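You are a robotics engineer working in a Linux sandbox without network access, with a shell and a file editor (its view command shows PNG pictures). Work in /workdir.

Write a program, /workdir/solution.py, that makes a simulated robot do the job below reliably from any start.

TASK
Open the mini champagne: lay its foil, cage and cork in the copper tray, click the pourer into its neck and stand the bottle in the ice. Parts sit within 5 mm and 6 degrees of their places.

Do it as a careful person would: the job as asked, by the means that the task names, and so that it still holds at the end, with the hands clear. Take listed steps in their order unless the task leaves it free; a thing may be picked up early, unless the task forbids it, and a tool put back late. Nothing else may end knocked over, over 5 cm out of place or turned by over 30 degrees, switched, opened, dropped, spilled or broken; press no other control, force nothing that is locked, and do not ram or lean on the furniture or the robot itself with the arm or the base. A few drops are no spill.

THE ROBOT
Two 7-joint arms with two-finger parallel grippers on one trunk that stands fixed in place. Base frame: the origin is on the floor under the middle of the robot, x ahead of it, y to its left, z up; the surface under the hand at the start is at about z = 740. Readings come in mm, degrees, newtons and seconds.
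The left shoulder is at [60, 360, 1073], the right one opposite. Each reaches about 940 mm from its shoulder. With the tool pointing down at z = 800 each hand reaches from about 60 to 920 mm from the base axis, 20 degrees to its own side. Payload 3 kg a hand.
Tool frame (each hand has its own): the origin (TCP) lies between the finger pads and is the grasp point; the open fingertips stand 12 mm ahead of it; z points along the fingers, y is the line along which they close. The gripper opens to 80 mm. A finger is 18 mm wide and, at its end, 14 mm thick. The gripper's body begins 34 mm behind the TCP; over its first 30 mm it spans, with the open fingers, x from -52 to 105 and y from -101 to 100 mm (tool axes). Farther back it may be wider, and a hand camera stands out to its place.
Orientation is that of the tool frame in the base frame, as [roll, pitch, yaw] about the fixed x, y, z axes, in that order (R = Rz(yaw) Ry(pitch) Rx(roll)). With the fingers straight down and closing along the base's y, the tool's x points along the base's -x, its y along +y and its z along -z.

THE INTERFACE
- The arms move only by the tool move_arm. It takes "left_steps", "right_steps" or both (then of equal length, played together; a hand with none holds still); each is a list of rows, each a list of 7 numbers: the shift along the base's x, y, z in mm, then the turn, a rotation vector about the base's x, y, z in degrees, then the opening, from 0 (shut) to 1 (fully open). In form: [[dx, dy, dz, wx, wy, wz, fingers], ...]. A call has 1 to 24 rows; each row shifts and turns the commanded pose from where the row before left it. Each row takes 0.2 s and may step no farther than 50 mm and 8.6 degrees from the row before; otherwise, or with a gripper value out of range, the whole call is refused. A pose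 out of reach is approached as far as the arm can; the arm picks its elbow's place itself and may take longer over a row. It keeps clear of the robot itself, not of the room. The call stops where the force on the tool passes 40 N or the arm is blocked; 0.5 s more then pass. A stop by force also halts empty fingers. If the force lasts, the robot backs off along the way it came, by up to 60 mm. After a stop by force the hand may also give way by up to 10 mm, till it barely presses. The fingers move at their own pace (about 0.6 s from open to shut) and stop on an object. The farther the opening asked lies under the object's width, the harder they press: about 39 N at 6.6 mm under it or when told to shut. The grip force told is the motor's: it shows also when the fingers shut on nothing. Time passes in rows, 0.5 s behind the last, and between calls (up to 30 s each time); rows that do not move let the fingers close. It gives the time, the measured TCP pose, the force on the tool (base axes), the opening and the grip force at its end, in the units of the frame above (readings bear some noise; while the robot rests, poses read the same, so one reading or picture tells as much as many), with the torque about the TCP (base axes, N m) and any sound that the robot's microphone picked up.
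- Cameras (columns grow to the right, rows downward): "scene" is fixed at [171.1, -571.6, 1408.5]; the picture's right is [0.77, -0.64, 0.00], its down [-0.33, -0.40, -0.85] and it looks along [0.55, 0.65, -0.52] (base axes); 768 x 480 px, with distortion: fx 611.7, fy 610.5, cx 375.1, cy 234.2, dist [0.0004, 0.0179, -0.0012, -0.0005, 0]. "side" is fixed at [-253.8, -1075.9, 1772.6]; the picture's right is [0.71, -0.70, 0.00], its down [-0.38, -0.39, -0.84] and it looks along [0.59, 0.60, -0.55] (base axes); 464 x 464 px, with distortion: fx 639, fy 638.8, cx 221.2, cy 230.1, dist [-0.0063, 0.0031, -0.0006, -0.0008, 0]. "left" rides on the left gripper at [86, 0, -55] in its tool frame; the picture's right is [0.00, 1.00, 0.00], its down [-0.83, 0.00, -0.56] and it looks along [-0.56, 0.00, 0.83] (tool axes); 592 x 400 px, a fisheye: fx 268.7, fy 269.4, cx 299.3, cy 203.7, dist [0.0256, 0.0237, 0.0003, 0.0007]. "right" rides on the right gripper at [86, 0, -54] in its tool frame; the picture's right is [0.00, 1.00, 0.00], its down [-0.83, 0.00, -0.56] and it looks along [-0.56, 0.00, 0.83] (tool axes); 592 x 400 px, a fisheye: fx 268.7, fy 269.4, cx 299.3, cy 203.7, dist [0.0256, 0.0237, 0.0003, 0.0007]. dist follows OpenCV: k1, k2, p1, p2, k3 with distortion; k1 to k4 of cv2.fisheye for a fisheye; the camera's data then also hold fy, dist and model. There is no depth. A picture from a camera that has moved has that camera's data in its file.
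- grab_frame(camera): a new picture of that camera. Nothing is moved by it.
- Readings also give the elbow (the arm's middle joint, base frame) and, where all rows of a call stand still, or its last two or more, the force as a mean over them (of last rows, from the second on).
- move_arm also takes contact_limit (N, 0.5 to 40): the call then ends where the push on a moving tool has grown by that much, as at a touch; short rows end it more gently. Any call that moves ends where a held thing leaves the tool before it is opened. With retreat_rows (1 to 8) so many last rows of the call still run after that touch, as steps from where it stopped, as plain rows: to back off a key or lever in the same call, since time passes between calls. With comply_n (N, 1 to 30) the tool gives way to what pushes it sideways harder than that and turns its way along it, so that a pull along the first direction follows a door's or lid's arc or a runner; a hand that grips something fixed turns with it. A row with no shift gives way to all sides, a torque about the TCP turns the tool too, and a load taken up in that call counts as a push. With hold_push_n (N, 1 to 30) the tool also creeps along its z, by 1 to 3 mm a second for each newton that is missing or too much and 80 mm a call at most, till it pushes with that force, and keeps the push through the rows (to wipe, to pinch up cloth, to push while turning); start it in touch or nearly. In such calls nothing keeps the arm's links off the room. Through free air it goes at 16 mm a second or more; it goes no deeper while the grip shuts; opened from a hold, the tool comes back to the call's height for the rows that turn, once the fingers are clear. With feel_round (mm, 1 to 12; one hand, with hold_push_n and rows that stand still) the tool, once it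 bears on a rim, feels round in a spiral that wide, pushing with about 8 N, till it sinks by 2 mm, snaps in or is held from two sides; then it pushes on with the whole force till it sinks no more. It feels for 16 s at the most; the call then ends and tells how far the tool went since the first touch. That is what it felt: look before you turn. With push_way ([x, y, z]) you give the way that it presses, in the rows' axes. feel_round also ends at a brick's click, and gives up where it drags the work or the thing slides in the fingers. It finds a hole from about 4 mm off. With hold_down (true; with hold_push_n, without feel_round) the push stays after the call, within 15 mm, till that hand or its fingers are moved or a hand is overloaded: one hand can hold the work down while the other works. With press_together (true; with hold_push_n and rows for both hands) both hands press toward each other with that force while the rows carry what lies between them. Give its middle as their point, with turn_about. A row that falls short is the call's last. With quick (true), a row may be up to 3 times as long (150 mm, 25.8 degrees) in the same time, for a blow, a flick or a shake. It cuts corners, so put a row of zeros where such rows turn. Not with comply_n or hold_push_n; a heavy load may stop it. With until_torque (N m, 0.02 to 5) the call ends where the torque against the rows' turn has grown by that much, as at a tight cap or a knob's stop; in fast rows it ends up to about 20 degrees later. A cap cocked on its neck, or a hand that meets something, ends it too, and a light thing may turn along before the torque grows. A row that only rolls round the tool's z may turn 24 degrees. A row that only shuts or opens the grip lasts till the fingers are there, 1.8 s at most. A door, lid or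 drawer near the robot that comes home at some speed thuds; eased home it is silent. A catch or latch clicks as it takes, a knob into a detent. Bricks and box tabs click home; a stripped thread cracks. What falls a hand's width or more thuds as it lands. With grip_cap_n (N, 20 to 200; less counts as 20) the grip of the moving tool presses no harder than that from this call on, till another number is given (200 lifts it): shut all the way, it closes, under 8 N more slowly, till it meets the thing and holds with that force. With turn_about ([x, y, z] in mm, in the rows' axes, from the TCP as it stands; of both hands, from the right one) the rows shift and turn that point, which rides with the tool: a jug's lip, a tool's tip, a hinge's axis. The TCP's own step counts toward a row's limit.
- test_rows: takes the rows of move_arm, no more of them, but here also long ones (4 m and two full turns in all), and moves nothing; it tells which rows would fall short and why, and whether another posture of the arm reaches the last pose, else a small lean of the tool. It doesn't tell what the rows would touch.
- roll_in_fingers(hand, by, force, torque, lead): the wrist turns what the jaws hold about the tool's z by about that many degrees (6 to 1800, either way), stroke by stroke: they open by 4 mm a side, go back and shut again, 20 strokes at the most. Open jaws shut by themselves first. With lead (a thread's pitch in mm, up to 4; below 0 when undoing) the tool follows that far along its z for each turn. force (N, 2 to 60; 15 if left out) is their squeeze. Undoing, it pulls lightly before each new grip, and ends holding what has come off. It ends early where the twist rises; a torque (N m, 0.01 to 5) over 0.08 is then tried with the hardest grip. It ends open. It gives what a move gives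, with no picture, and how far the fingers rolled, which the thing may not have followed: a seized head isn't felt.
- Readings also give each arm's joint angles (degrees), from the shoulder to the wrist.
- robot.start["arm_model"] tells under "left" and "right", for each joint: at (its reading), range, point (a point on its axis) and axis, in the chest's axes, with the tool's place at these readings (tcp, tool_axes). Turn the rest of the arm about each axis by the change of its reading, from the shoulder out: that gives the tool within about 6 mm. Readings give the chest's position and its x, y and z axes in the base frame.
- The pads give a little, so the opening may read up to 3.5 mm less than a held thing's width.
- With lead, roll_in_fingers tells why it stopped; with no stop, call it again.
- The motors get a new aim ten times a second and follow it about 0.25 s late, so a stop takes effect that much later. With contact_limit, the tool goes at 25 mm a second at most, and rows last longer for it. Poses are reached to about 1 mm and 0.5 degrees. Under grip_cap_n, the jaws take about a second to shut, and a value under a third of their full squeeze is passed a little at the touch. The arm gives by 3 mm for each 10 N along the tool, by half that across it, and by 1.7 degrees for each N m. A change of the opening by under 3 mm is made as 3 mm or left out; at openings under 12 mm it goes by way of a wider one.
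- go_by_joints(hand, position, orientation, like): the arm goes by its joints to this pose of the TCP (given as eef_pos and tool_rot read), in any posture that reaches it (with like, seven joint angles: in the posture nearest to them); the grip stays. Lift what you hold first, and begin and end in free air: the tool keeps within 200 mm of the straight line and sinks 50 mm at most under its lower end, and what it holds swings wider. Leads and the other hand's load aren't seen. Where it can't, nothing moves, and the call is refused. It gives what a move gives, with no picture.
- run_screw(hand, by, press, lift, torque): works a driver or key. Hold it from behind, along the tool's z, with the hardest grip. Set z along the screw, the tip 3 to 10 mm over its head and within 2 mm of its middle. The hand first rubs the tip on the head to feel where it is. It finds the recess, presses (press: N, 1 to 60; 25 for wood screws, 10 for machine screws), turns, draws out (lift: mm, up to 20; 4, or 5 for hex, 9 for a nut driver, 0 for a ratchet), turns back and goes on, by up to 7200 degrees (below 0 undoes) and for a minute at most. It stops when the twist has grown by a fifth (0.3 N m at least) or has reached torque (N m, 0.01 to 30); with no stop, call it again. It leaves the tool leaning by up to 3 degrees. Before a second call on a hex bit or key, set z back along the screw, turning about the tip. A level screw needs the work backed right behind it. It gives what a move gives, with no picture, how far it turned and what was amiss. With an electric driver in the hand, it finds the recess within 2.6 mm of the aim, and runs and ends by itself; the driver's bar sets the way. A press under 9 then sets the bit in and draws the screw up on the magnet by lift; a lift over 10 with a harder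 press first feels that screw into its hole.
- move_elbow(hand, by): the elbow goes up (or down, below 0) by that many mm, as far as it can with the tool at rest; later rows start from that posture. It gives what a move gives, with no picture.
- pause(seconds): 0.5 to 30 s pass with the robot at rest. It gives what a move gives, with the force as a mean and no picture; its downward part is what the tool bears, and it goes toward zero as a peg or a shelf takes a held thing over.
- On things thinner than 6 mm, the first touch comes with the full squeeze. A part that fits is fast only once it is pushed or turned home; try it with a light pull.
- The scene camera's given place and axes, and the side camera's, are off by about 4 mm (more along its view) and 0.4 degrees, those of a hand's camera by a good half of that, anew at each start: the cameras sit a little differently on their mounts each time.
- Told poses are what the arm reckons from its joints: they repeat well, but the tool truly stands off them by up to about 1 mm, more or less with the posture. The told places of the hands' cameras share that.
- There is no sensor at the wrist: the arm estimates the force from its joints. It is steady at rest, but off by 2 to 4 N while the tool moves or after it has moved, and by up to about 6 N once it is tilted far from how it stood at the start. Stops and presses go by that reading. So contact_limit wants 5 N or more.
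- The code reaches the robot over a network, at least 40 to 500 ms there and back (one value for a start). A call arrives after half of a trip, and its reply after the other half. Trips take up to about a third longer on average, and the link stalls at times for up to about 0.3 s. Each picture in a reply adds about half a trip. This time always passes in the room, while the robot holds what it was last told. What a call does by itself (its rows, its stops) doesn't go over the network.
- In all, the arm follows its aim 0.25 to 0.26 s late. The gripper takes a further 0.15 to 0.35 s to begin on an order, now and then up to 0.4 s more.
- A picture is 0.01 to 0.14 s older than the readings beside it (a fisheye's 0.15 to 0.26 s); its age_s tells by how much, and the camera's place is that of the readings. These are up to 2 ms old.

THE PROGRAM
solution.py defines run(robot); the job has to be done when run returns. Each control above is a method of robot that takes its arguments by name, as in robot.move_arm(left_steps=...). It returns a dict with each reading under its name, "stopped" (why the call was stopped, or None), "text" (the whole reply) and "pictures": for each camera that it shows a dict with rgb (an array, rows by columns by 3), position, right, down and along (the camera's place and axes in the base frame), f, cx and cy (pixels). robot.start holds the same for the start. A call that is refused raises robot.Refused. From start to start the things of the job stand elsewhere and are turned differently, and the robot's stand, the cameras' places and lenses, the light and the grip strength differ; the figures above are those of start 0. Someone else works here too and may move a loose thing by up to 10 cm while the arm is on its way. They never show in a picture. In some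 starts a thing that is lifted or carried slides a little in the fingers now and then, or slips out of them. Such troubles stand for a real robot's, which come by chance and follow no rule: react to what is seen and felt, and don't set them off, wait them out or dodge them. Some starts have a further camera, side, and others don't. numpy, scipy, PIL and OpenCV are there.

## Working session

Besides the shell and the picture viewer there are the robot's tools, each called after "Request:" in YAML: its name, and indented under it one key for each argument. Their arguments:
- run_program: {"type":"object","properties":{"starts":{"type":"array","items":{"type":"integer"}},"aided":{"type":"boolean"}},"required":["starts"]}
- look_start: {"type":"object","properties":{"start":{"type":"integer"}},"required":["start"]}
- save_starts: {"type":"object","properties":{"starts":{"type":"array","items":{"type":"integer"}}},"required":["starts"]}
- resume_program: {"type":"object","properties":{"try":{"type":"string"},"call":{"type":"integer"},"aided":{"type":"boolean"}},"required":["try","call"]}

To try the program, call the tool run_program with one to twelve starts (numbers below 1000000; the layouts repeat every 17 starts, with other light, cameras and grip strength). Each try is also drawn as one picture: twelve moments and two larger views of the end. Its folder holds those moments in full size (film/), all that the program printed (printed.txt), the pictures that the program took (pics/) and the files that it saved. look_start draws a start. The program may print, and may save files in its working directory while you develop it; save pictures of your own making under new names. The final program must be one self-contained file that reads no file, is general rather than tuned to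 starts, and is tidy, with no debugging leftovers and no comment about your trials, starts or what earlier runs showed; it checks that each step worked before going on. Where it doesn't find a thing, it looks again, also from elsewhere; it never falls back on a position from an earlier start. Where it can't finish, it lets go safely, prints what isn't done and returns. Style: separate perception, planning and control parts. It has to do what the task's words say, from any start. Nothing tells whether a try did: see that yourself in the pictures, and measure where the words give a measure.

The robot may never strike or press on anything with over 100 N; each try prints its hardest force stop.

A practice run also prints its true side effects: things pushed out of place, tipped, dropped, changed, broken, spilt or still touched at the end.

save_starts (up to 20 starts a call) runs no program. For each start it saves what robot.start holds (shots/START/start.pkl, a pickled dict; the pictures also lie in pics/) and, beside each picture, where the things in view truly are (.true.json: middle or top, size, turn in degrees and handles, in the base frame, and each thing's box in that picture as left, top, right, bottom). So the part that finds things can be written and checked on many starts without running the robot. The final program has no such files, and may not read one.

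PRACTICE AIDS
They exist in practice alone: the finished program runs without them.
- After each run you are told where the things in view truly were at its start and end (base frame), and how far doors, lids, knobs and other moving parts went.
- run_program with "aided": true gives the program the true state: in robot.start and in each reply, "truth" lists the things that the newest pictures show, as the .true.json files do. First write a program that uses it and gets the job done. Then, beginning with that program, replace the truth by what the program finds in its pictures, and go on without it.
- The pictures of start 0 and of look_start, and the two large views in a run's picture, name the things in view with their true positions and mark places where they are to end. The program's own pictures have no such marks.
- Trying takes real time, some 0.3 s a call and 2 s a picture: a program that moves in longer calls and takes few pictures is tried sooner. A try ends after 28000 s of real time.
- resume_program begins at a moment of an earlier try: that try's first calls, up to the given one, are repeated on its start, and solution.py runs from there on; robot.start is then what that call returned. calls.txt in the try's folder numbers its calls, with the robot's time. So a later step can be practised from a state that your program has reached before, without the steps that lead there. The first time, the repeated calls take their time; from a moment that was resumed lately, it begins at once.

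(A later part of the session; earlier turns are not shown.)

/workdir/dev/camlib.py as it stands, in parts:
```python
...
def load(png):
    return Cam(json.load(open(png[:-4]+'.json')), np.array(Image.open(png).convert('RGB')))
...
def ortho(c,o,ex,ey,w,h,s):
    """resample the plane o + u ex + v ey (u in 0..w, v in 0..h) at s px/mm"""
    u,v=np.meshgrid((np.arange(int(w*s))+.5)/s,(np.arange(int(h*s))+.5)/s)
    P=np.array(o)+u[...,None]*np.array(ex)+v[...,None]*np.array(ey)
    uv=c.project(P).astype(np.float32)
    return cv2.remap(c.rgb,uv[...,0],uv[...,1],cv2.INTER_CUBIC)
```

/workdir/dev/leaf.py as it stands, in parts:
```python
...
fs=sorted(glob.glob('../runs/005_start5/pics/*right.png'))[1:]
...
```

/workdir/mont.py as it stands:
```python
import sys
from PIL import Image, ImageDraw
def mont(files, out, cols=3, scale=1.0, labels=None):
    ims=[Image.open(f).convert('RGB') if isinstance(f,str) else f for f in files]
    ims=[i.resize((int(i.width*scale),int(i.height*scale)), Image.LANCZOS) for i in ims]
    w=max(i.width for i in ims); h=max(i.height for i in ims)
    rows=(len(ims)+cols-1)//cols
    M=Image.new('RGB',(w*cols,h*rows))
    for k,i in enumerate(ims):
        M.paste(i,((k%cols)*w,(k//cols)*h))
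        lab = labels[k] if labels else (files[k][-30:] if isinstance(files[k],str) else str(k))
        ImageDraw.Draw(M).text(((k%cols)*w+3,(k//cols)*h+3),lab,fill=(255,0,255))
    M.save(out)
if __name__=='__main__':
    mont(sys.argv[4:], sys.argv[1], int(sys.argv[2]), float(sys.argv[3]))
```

```bash
cd /workdir; ls -la . dev runs; cat dev/camlib.py dev/kin.py dev/xlib.py
```

```text
.:
total 52
drwxr-xr-x  8 agent agent 4096 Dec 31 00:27 .
drwxr-xr-x 22 root  root  4096 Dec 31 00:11 ..
drwxr-xr-x  2 agent agent 4096 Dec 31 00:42 dev
-rw-r--r--  1 agent agent  771 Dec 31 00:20 mont.py
drwxr-xr-x  2 agent agent 4096 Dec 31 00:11 pics
drwxr-xr-x 14 agent agent 4096 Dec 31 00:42 runs
drwxr-xr-x 19 agent agent 4096 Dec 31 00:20 shots
-rw-r--r--  1 agent agent 5690 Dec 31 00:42 solution.py
drwxr-xr-x  3 agent agent 4096 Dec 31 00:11 start0
-rw-r--r--  1 agent agent  856 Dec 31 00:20 tools_list.py
drwxr-xr-x  2 agent agent 4096 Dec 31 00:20 view

dev:
total 68
drwxr-xr-x 2 agent agent 4096 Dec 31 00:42 .
drwxr-xr-x 8 agent agent 4096 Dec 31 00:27 ..
-rw-r--r-- 1 agent agent 2421 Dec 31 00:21 camlib.py
-rw-r--r-- 1 agent agent  387 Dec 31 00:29 cmp.py
-rw-r--r-- 1 agent agent 1325 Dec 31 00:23 kin.py
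-rw-r--r-- 1 agent agent  697 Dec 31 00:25 leaf.py
-rw-r--r-- 1 agent agent 1526 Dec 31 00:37 prof.py
-rw-r--r-- 1 agent agent 1426 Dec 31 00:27 reach.py
-rw-r--r-- 1 agent agent 1255 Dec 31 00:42 room.py
-rw-r--r-- 1 agent agent  782 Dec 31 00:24 x1.py
-rw-r--r-- 1 agent agent 1193 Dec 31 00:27 x2.py
-rw-r--r-- 1 agent agent 1806 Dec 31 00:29 x3.py
-rw-r--r-- 1 agent agent 1798 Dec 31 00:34 x4.py
-rw-r--r-- 1 agent agent  843 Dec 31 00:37 x5.py
-rw-r--r-- 1 agent agent  681 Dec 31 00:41 x6.py
-rw-r--r-- 1 agent agent 2072 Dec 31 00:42 x7.py
-rw-r--r-- 1 agent agent 2293 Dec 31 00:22 xlib.py

runs:
total 56
drwxr-xr-x 14 agent agent 4096 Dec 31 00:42 .
drwxr-xr-x  8 agent agent 4096 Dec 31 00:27 ..
drwxr-xr-x  3 agent agent 4096 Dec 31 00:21 002_start5
drwxr-xr-x  4 agent agent 4096 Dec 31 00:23 003_start6
drwxr-xr-x  4 agent agent 4096 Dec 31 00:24 004_start5
drwxr-xr-x  4 agent agent 4096 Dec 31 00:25 005_start5
drwxr-xr-x  4 agent agent 4096 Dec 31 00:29 006_start2
drwxr-xr-x  4 agent agent 4096 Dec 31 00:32 007_start2
drwxr-xr-x  4 agent agent 4096 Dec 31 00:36 008_start2
drwxr-xr-x  4 agent agent 4096 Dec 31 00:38 009_start2
drwxr-xr-x  4 agent agent 4096 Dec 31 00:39 010_start1
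drwxr-xr-x  4 agent agent 4096 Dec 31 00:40 011_start1
drwxr-xr-x  4 agent agent 4096 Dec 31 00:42 012_start7
drwxr-xr-x  4 agent agent 4096 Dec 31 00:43 013_start14
import json, pickle, numpy as np, cv2
from PIL import Image
class Cam:
    def __init__(s, d, rgb=None):
        s.pos=np.array(d['position'],float)
        R=np.array([d['right'],d['down'],d['along']],float)
        u,_,vt=np.linalg.svd(R); s.R=u@vt
        s.fx=d['f']; s.fy=d.get('fy',d['f']); s.cx=d['cx']; s.cy=d['cy']
        s.dist=np.array(d.get('dist',[0]*5),float); s.fish=d.get('model')=='fisheye'
        s.rgb=d.get('rgb') if rgb is None else rgb
    def project(s,P):
        P=np.asarray(P,float); q=(P-s.pos)@s.R.T
        x,y,z=q[...,0],q[...,1],q[...,2]
        if s.fish:
            r=np.hypot(x,y)+1e-9; t=np.arctan2(r,z); k=s.dist; t2=t*t
            d=t*(1+t2*(k[0]+t2*(k[1]+t2*(k[2]+t2*k[3]))))
            a,b=x*d/r,y*d/r
        else:
            k=s.dist; x=x/z; y=y/z; r2=x*x+y*y; g=1+r2*(k[0]+r2*(k[1]+r2*k[4]))
            a=x*g+2*k[2]*x*y+k[3]*(r2+2*x*x); b=y*g+k[2]*(r2+2*y*y)+2*k[3]*x*y
        return np.stack([a*s.fx+s.cx,b*s.fy+s.cy],-1)
    def ray(s,uv):
        uv=np.asarray(uv,float); a=(uv[...,0]-s.cx)/s.fx; b=(uv[...,1]-s.cy)/s.fy; k=s.dist
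        if s.fish:
            d=np.hypot(a,b)+1e-12; t=d.copy()
            for _ in range(12):
                t2=t*t; t=t-(t*(1+t2*(k[0]+t2*(k[1]+t2*(k[2]+t2*k[3]))))-d)/(1+t2*(3*k[0]+t2*(5*k[1]+t2*(7*k[2]+9*t2*k[3]))))
            q=np.stack([a/d*np.sin(t),b/d*np.sin(t),np.cos(t)],-1)
        else:
            x,y=a,b
            for _ in range(10):
                r2=x*x+y*y; g=1+r2*(k[0]+r2*(k[1]+r2*k[4]))
                x,y=(a-2*k[2]*x*y-k[3]*(r2+2*x*x))/g,(b-k[2]*(r2+2*y*y)-2*k[3]*x*y)/g
            q=np.stack([x,y,np.ones_like(x)],-1); q/=np.linalg.norm(q,axis=-1,keepdims=True)
        return q@s.R
    def onz(s,uv,z):
        r=s.ray(uv); return s.pos+r*((z-s.pos[2])/r[...,2])[...,None]
def load(png):
    return Cam(json.load(open(png[:-4]+'.json')), np.array(Image.open(png).convert('RGB')))
def tri(obs):
    A=np.zeros((3,3)); b=np.zeros(3)
    for c,uv in obs:
        r=c.ray(uv); M=np.eye(3)-np.outer(r,r); A+=M; b+=M@c.pos
    return np.linalg.solve(A,b)
def ortho(c,o,ex,ey,w,h,s):
    """resample the plane o + u ex + v ey (u in 0..w, v in 0..h) at s px/mm"""
    u,v=np.meshgrid((np.arange(int(w*s))+.5)/s,(np.arange(int(h*s))+.5)/s)
    P=np.array(o)+u[...,None]*np.array(ex)+v[...,None]*np.array(ey)
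    uv=c.project(P).astype(np.float32)
    return cv2.remap(c.rgb,uv[...,0],uv[...,1],cv2.INTER_CUBIC)
import numpy as np
from scipy.spatial.transform import Rotation as Rot
def rod(a,t):
    K=np.array([[0,-a[2],a[1]],[a[2],0,-a[0]],[-a[1],a[0],0]]); return np.eye(3)+np.sin(t)*K+(1-np.cos(t))*K@K
class Kin:
    def __init__(s,st,h):
        m=st['arm_model'][h]; c=np.array(st['chest position']); A=np.array(st['chest axes']).T
        s.q0=np.array(m['at']); s.lim=np.array(m['range']); s.pt=np.array(m['point'])@A.T+c; s.ax=np.array(m['axis'])@A.T
        s.ax/=np.linalg.norm(s.ax,axis=1,keepdims=True)
        s.tcp=A@np.array(m['tcp'])+c; s.R0=A@np.array(m['tool_axes']).T
    def fk(s,q):
        R=np.eye(3); t=np.zeros(3); P=[];Ax=[]
        for i in range(7):
            P.append(R@s.pt[i]+t); Ax.append(R@s.ax[i])
            r=rod(s.ax[i],np.radians(q[i]-s.q0[i])); t=t+R@(s.pt[i]-r@s.pt[i]); R=R@r
        return R@s.tcp+t,R@s.R0,np.array(P),np.array(Ax)
    def ik(s,p,R,q,it=60):
        q=np.array(q,float)
        for _ in range(it):
            p0,R0,P,A=s.fk(q)
            e=np.r_[p-p0,200*Rot.from_matrix(R@R0.T).as_rotvec()]
            if np.linalg.norm(e)<.2: break
            J=np.r_[np.cross(A,p0-P).T,200*A.T]
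            dq=np.degrees(J.T@np.linalg.solve(J@J.T+100*np.eye(6),e)); dq*=min(1,15/np.abs(dq).max())
            q=np.clip(q+dq,s.lim[:,0],s.lim[:,1])
        return q,np.linalg.norm(e)
import numpy as np, cv2, json, pickle
from scipy.spatial.transform import Rotation as Rot
def rpy(r): return Rot.from_euler('xyz', r, degrees=True).as_matrix()
def frame(az, tilt, flip=False):
    """tool z tilted `tilt` deg from straight down towards azimuth az; camera on the near/under side unless flip"""
    R = Rot.from_euler('z', az, degrees=True).as_matrix() @ Rot.from_euler('y', -tilt, degrees=True).as_matrix() @ np.diag([-1., 1, -1])
    return R @ np.diag([-1., -1, 1]) if flip else R
def short(r, hands=('left','right')):
    s=f"t={r['time']:.1f} stop={r['stopped']}"
    for h in hands:
        s+=f"\n   {h[0]} p={r[h+'_eef_pos']} r={r[h+'_tool_rot']} F={r[h+'_force']} M={r[h+'_moment']} w={r[h+'_width']} g={r[h+'_grip_force']} q={r[h+'_joint angles']}"
    for k in r:
        if 'sound' in k: s+=f"\n   {k}: {r[k]}"
    return s
class X:
    def __init__(s, robot):
        s.rb=robot; s.r=robot.start
        s.g={h:min(1,s.r[h+'_width']/80) if s.r[h+'_grip_force']<3 else 0 for h in ('left','right')}
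    def pose(s,h): return np.array(s.r[h+'_eef_pos'],float), rpy(s.r[h+'_tool_rot'])
    def rows(s,h,p=None,R=None,g=None,step=40,rstep=8,n=None):
        p0,R0=s.pose(h)
        d=np.zeros(3) if p is None else np.array(p,float)-p0
        w=np.zeros(3) if R is None else Rot.from_matrix(R@R0.T).as_rotvec(degrees=True)
        if g is not None: s.g[h]=g
        n=n or max(1,int(np.ceil(max(np.linalg.norm(d)/step,np.linalg.norm(w)/rstep))))
        return [[*map(float,d/n),*map(float,w/n),float(s.g[h])] for _ in range(n)]
    def play(s,h,rows,quiet=False,**kw):
        for i in range(0,len(rows),24):
            s.r=s.rb.move_arm(**{h+'_steps':rows[i:i+24]},**kw)
            if not quiet or s.r['stopped']: print(short(s.r,(h,)))
            if s.r['stopped']: break
        return s.r
    def go(s,h,p=None,R=None,g=None,step=40,rstep=8,n=None,quiet=False,**kw):
        return s.play(h,s.rows(h,p,R,g,step,rstep,n),quiet,**kw)
    def by(s,h,d,n=1,w=(0,0,0),g=None,**kw):
        if g is not None: s.g[h]=g
        return s.play(h,[[*(float(x)/n for x in d),*(float(x)/n for x in w),float(s.g[h])]]*n,**kw)
    def pic(s,c):
        r=s.rb.grab_frame(camera=c); return r
    def truth(s,r=None):
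        for t in (r or s.r).get('truth',[]): print('    T',t)
```

View /workdir/start0/pics/000_right.png

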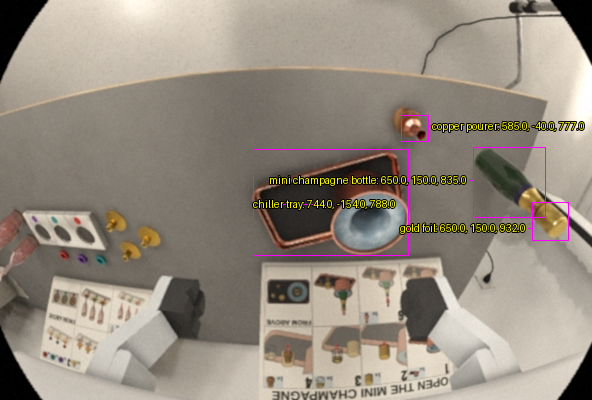

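View /workdir/start0/pics/000_scene.png

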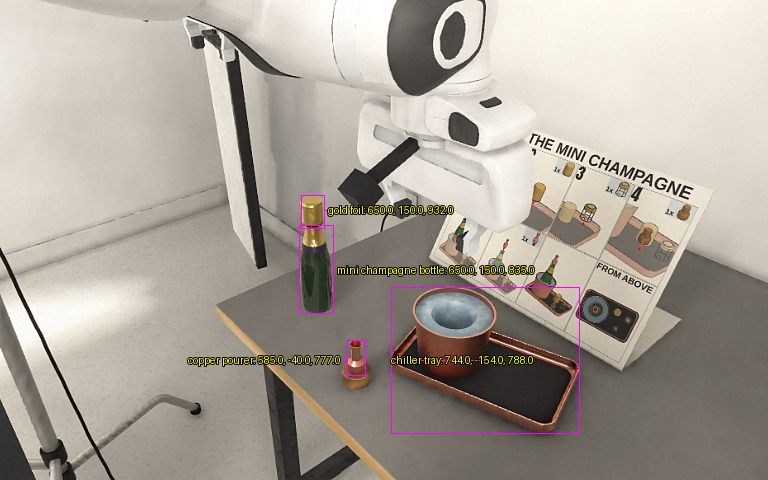

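```bash
cd /workdir; ls view; ls runs/006_start2/pics runs/007_start2/pics runs/008_start2/pics runs/011_start1/pics | head -120; cat dev/leaf.py; cat shots/0/*.true.json shots/0/pics/*right*.true.json 2>/dev/null | head -150
```

```text
a.png
b.png
runs/006_start2/pics:
000_left.json
000_left.png
000_right.json
000_right.png
000_scene.json
000_scene.png
000_side.json
000_side.png
002_left.json
002_left.png
006_left.json
006_left.png
009_left.json
009_left.png
012_left.json
012_left.png
016_left.json
016_left.png
020_right.json
020_right.png
023_right.json
023_right.png
024_left.json
024_left.png
025_scene.json
025_scene.png
028_right.json
028_right.png
047_right.json
047_right.png
048_left.json
048_left.png

runs/007_start2/pics:
051_right.json
051_right.png
057_right.json
057_right.png
062_right.json
062_right.png
064_right.json
064_right.png
066_right.json
066_right.png
080_right.json
080_right.png
084_right.json
084_right.png
090_right.json
090_right.png
095_right.json
095_right.png
097_right.json
097_right.png
099_right.json
099_right.png
115_right.json
115_right.png

runs/008_start2/pics:
123_left.json
123_left.png
127_left.json
127_left.png
130_left.json
130_left.png
139_right.json
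139_right.png
142_right.json
142_right.png
145_right.json
145_right.png
153_right.json
153_right.png
159_left.json
159_left.png
161_right.json
161_right.png
168_right.json
168_right.png

runs/011_start1/pics:
000_left.json
000_left.png
000_right.json
000_right.png
000_scene.json
000_scene.png
000_side.json
000_side.png
005_right.json
005_right.png
008_right.json
008_right.png
012_right.json
012_right.png
015_right.json
015_right.png
from camlib import *
import glob,sys
sys.path.insert(0,'..'); from mont import mont
fs=sorted(glob.glob('../runs/005_start5/pics/*right.png'))[1:]
yaw=np.radians(-11); ex=np.array([np.cos(yaw),np.sin(yaw),0]); ey=np.array([-ex[1],ex[0],0]); up=.5*ey+np.array([0,0,.866]); nn=-.866*ey+np.array([0,0,.5])
mid=np.array([560,235,740.])-96.5*ey
if __name__=='__main__':
  ims=[]
  for k,(u,v) in ((10,(-102,240)),(5,(-2,240)),(4,(98,240)),(8,(-202,115)),(7,(-102,115)),(6,(-2,115))):
    c=load(fs[k]); ims.append(Image.fromarray(ortho(c,mid+u*ex+v*up,ex,-up,105,100,6)))
  mont(ims,'../view/a.png',3)
  c=load(fs[3]); Image.fromarray(ortho(c,mid+100*ex+105*up,ex,-up,110,75,12)).save('../view/b.png')
{"time_s": 0.0, "things": [{"name": "chiller tray", "centre": [744.0, -154.0, 788.0], "size": [260.0, 150.0, 96.0], "yaw": -72.0, "tilt": 0, "foot_top_z": [740.0, 836.0], "box": [253, 149, 408, 255]}, {"name": "mini champagne bottle", "centre": [650.0, 150.0, 835.0], "size": [56.0, 56.0, 190.0], "yaw": 150.0, "tilt": 0, "foot_top_z": [740.0, 930.0], "box": [473, 147, 545, 217]}, {"name": "gold foil", "centre": [650.0, 150.0, 932.0], "size": [36.0, 36.0, 42.0], "yaw": 150.0, "tilt": 0, "foot_top_z": [910.0, 953.0], "box": [532, 202, 568, 240]}, {"name": "copper pourer", "centre": [585.0, -40.0, 777.0], "size": [27.0, 27.0, 68.0], "yaw": -90.0, "tilt": 0, "foot_top_z":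 [743.0, 811.0], "box": [401, 115, 428, 141]}]}
```

```bash
cd /workdir/dev; cat > leaf2.py <<'E'
from camlib import *
import glob,sys
sys.path.insert(0,'..'); from mont import mont
from leaf import *
ims=[]
for k,(u,v) in ((11,(-202,240)),(10,(-102,240)),(5,(-2,240)),(4,(98,240)),(8,(-202,125)),(7,(-102,125)),(6,(-2,125)),(3,(98,125))):
    k=min(k,len(fs)-1)
    c=load(fs[k]); ims.append(Image.fromarray(ortho(c,mid+u*ex+v*up,ex,-up,105,115,4)))
mont(ims,'../view/a.png',4)
print(len(fs))
E
python3 leaf2.py
```

```text
11
```

View /workdir/view/a.png

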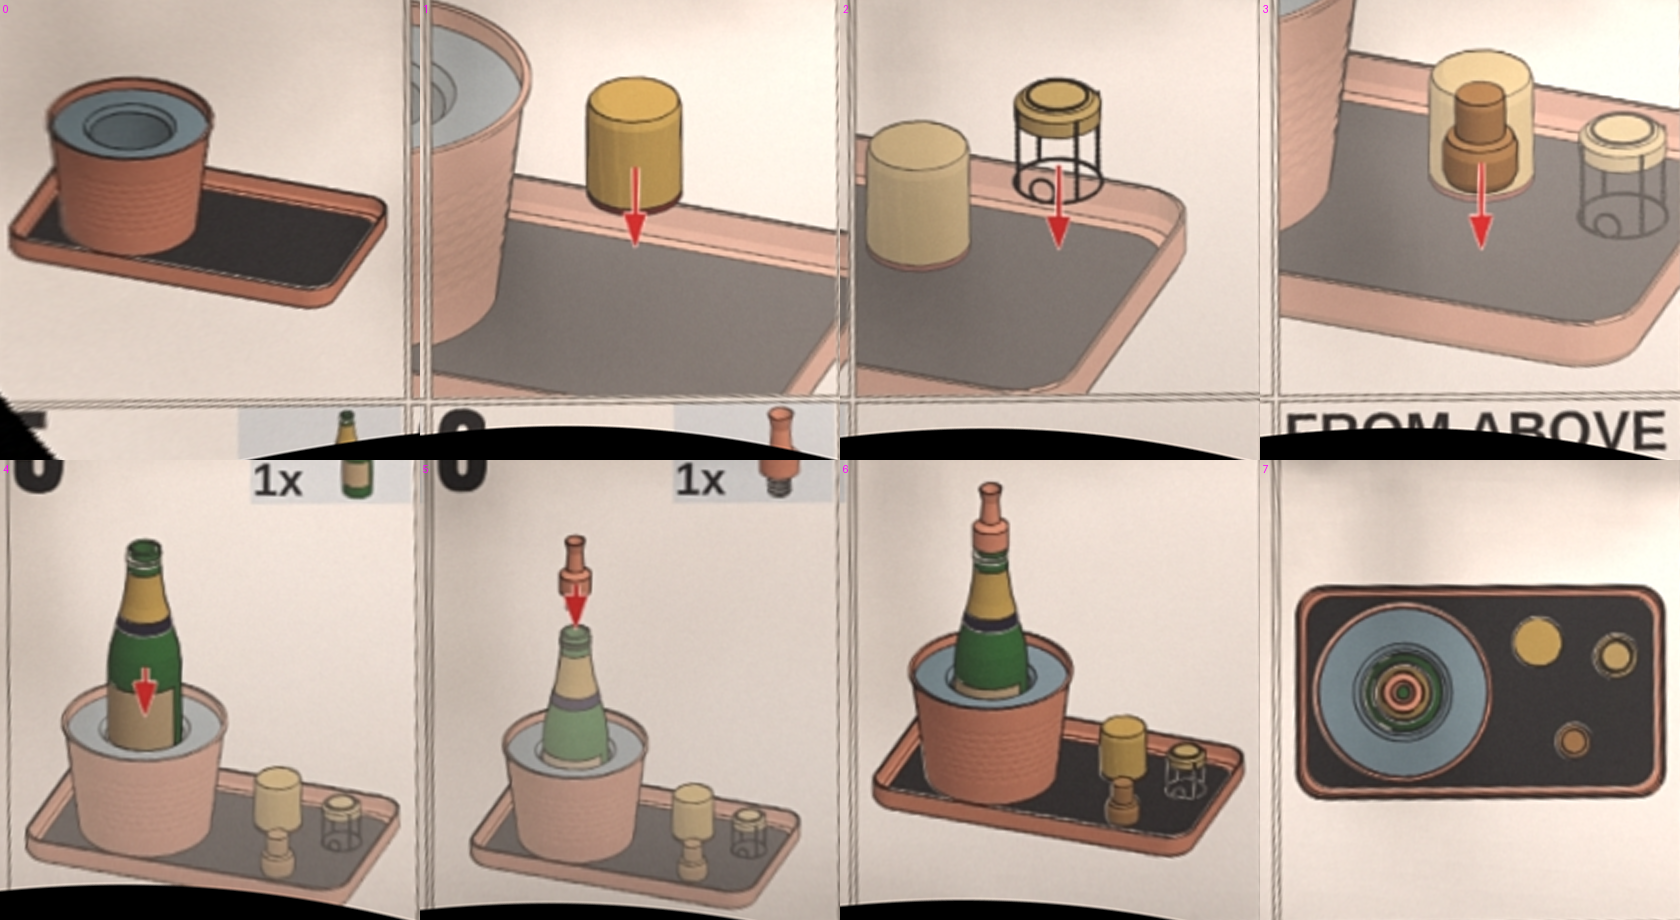

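```bash
cd /workdir/dev; cat > lay.py <<'E'
from camlib import *
import glob,sys
sys.path.insert(0,'..'); from mont import mont
ims=[]
for s in range(17):
    c=load(f'../shots/{s}/pics/000_right.png') if glob.glob(f'../shots/{s}/pics/000_right.png') else load(glob.glob(f'../shots/{s}/pics/*right.png')[0])
    im=ortho(c,[1150,450,740],[0,-1,0],[-1,0,0],900,950,.4).copy()
    T={t['name']:t for t in json.load(open(glob.glob(f'../shots/{s}/pics/*right.true.json')[0]))['things']}
    def px(x,y): return (int((450-y)*.4),int((1150-x)*.4))
    for D in (750,800): cv2.circle(im,px(60,-360),int(D*.4),(255,0,0),1)
    cv2.circle(im,px(60,360),int(800*.4),(0,0,255),1)
    for n,t in T.items(): cv2.circle(im,px(*t['centre'][:2]),3,(0,255,0),-1)
    ims.append(Image.fromarray(im))
    print(s,{n[:12]:(t['centre'][:2],t['yaw']) for n,t in T.items() if 'foil' not in n})
mont(ims,'../view/a.png',5)
E
python3 lay.py
```

```text
0 {'chiller tray': ([744.0, -154.0], -72.0), 'mini champag': ([650.0, 150.0], 150.0), 'copper poure': ([585.0, -40.0], -90.0)}
1 {'chiller tray': ([824.0, -166.0], -68.0), 'mini champag': ([768.0, 147.0], 167.0), 'copper poure': ([635.0, -90.0], -90.0)}
2 {'chiller tray': ([766.0, -83.0], -51.0), 'mini champag': ([604.0, 144.0], 37.0), 'copper poure': ([585.0, -40.0], -90.0)}
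3 {'chiller tray': ([751.0, -59.0], -176.0), 'mini champag': ([621.0, 134.0], -165.0), 'copper poure': ([585.0, -40.0], -90.0)}
4 {'chiller tray': ([819.0, -111.0], -56.0), 'mini champag': ([738.0, 188.0], 162.0), 'copper poure': ([635.0, 10.0], -90.0)}
5 {'chiller tray': ([584.0, -57.0], -167.0), 'mini champag': ([317.0, -6.0], 121.0), 'copper poure': ([540.0, -215.0], 0.0), 'bottle leafl': ([560.0, 235.0], -11.0)}
6 {'chiller tray': ([784.0, -140.0], -111.0), 'mini champag': ([729.0, 165.0], -103.0), 'copper poure': ([635.0, -90.0], -90.0)}
7 {'chiller tray': ([873.0, -170.0], 61.0), 'mini champag': ([709.0, 62.0], -32.0), 'copper poure': ([685.0, -140.0], -90.0)}
8 {'chiller tray': ([777.0, -132.0], -87.0), 'mini champag': ([620.0, 41.0], 2.0), 'copper poure': ([585.0, -40.0], -90.0)}
9 {'chiller tray': ([798.0, -129.0], -9.0), 'mini champag': ([761.0, 172.0], -91.0), 'copper poure': ([635.0, 10.0], -90.0)}
10 {'chiller tray': ([733.0, -139.0], -72.0), 'mini champag': ([714.0, 91.0], 119.0), 'copper poure': ([585.0, -40.0], -90.0)}
11 {'chiller tray': ([766.0, -71.0], -95.0), 'mini champag': ([669.0, 194.0], -52.0), 'copper poure': ([585.0, -40.0], -90.0)}
12 {'chiller tray': ([777.0, -208.0], -3.0), 'mini champag': ([662.0, 100.0], 125.0), 'copper poure': ([635.0, -90.0], -90.0)}
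13 {'chiller tray': ([821.0, -152.0], 88.0), 'mini champag': ([774.0, 129.0], -166.0), 'copper poure': ([685.0, -90.0], -90.0)}
14 {'chiller tray': ([798.0, -154.0], -82.0), 'mini champag': ([730.0, 74.0], -167.0), 'copper poure': ([585.0, -40.0], -90.0)}
15 {'chiller tray': ([795.0, -60.0], 107.0), 'mini champag': ([686.0, 188.0], -129.0), 'copper poure': ([585.0, -40.0], -90.0)}
16 {'chiller tray': ([772.0, -69.0], 58.0), 'mini champag': ([771.0, 153.0], 82.0), 'copper poure': ([585.0, -40.0], -90.0)}
```

View /workdir/view/a.png

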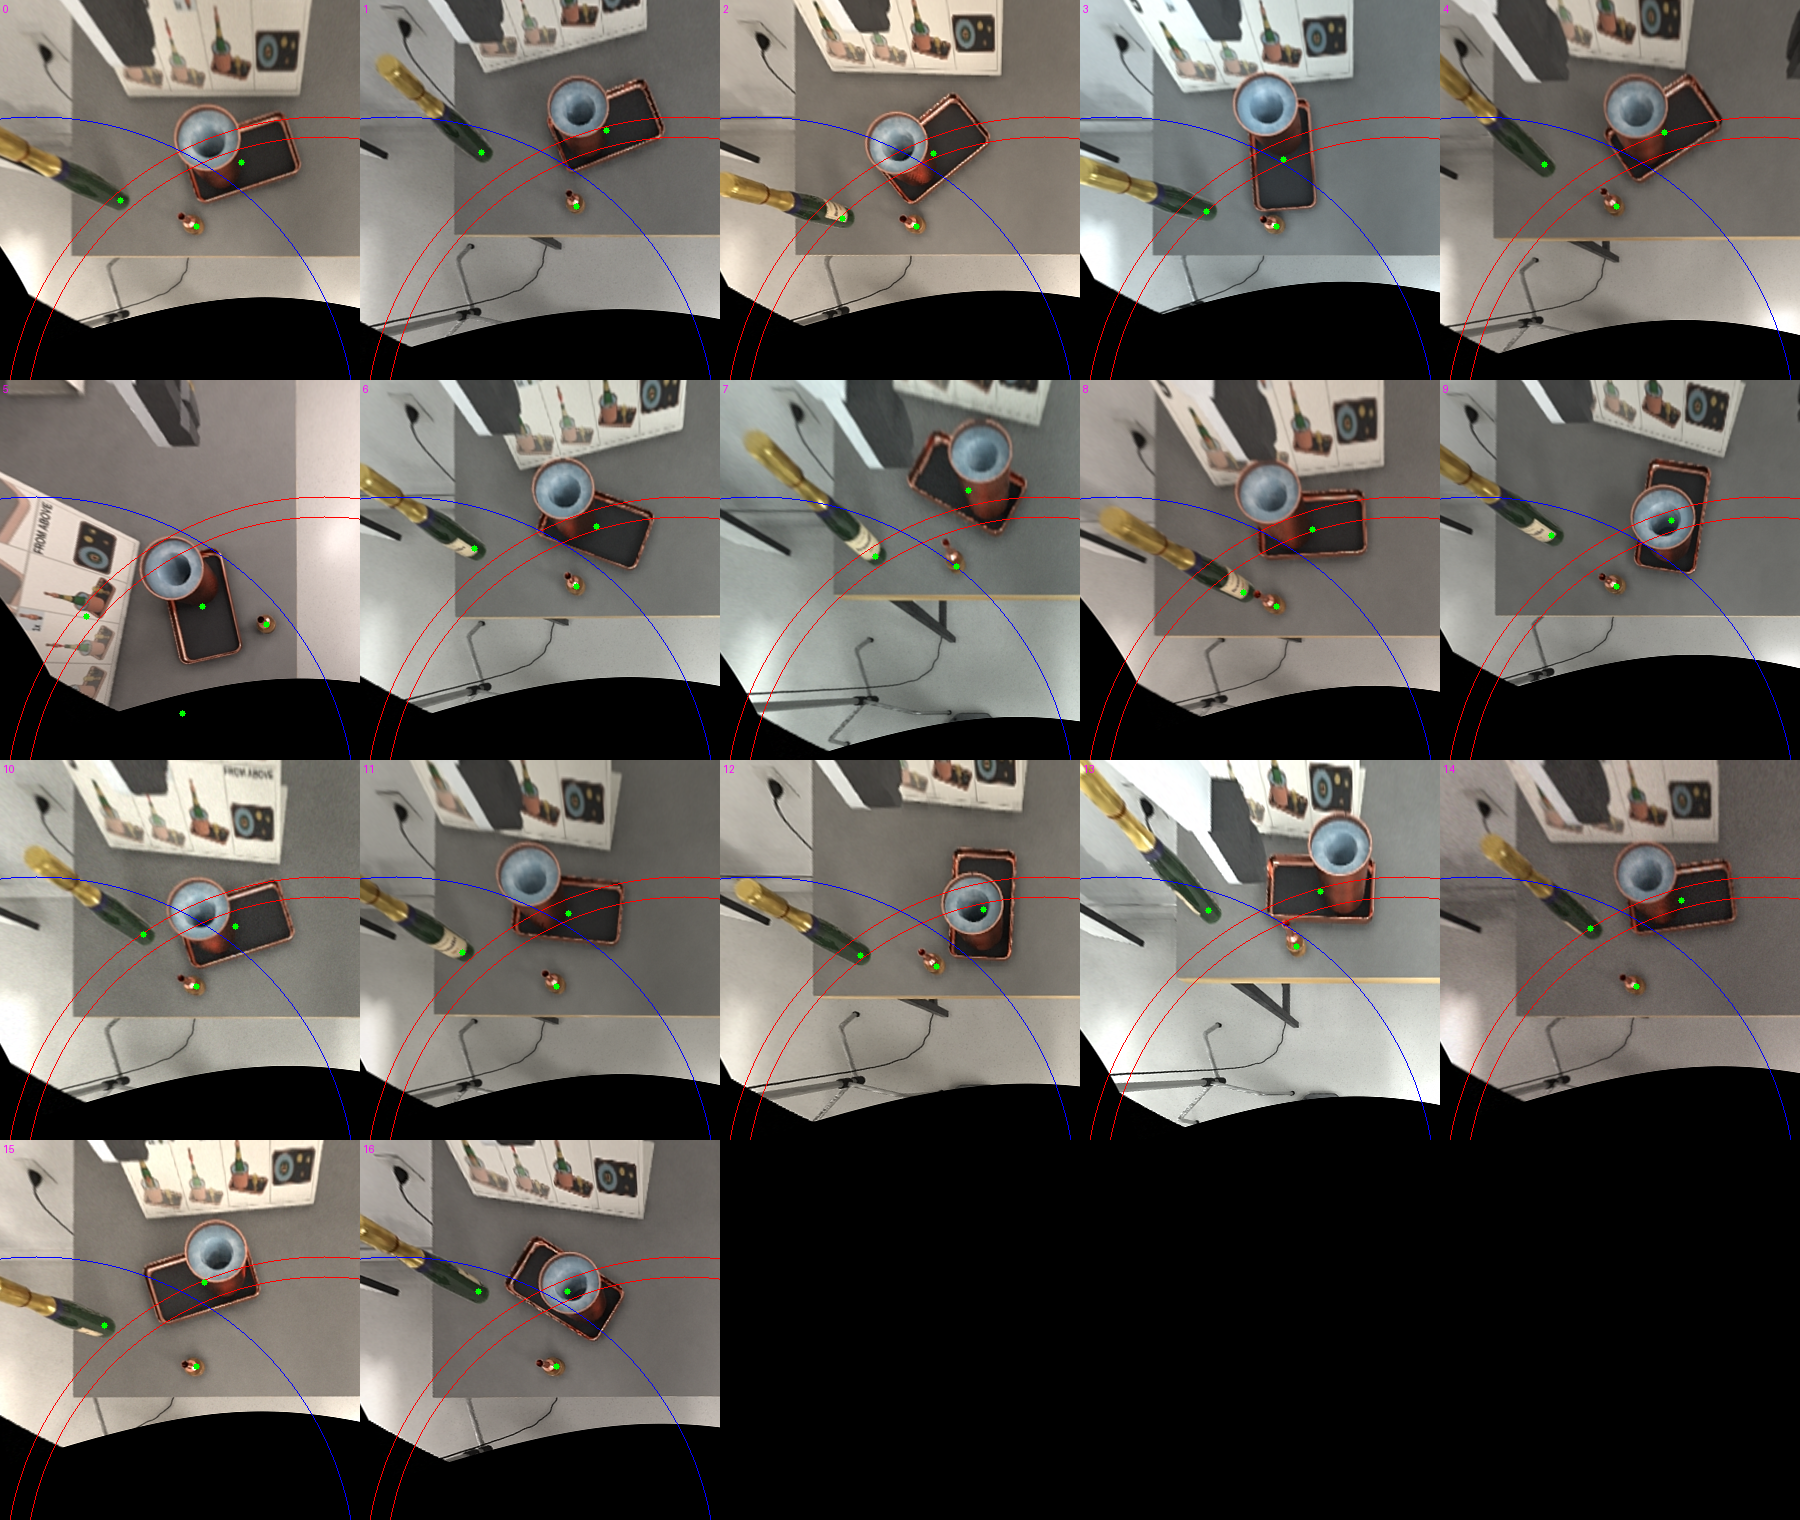

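```bash
cd /workdir; python3 mont.py view/a.png 2 1.5 runs/011_start1/pics/005_right.png runs/011_start1/pics/008_right.png runs/011_start1/pics/012_right.png runs/011_start1/pics/015_right.png; cat runs/011_start1/printed.txt | cut -c1-260; cat dev/x6.py
```

```text
t=1.2 stop=None
   r p=[599.7, -300.2, 1200.2] r=[179.9, -0.1, 180.0] F=[-0.7, 0.6, 0.7] M=[-0.07, 0.05, 0.06] w=80.1 g=0.0 q=[6.0, -3.5, 0.2, 103.7, 0.2, 80.0, 6.2]
t=5.4 stop=None
   r p=[650.6, -249.6, 1250.5] r=[-179.6, 69.9, -89.8] F=[-2.0, 0.6, -1.3] M=[0.23, 0.38, -0.02] w=80.1 g=0.0 q=[6.2, 7.2, -15.7, 99.4, 70.0, 93.1, -108.8]
t=9.3 stop=None
   r p=[749.8, -150.0, 1300.4] r=[-179.7, 75.1, -79.6] F=[-1.8, 1.3, 0.4] M=[0.08, 0.24, -0.01] w=80.1 g=0.1 q=[4.7, 36.5, -8.8, 54.0, 79.9, 102.0, -93.6]
t=13.9 stop=None
   r p=[450.0, -150.2, 1299.3] r=[179.1, 74.9, -100.7] F=[-2.2, 2.7, -1.4] M=[0.18, 0.45, -0.16] w=80.1 g=0.2 q=[12.7, -36.3, -4.3, 139.9, 76.4, 67.8, -98.6]
t=17.3 stop=None
   r p=[699.4, 0.5, 1149.2] r=[178.3, 85.4, -81.8] F=[-0.1, 1.1, -0.7] M=[0.21, 0.37, 0.18] w=80.1 g=0.0 q=[16.5, 31.1, -3.7, 85.4, 89.1, 85.6, -116.0]
def torpy(R): return [float(v) for v in Rot.from_matrix(R).as_euler('xyz',degrees=True)]
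def run(robot):
    x=X(robot)
    x.go('right',[600,-350,1250],frame(0,0),quiet=True)
    x.go('left',[420,120,850],frame(-30,0),quiet=True); print(x.r['left_elbow'], x.r['left_joint angles'])
    for by in (-40,-40):
        x.r=robot.move_elbow(hand='left',by=by); print(x.r['left_elbow'], x.r['left_joint angles'], x.r['stopped'])
    for p,az,t in (([650,-250,1300],100,75),([750,50,1350],120,75),([700,150,1400],130,75),([600,0,1550],100,70),([400,0,1600],80,70),([300,-100,1550],70,70)):
        x.go('right',p,frame(az,t),quiet=True); x.by('right',(0,0,0),quiet=True); x.pic('right')
```

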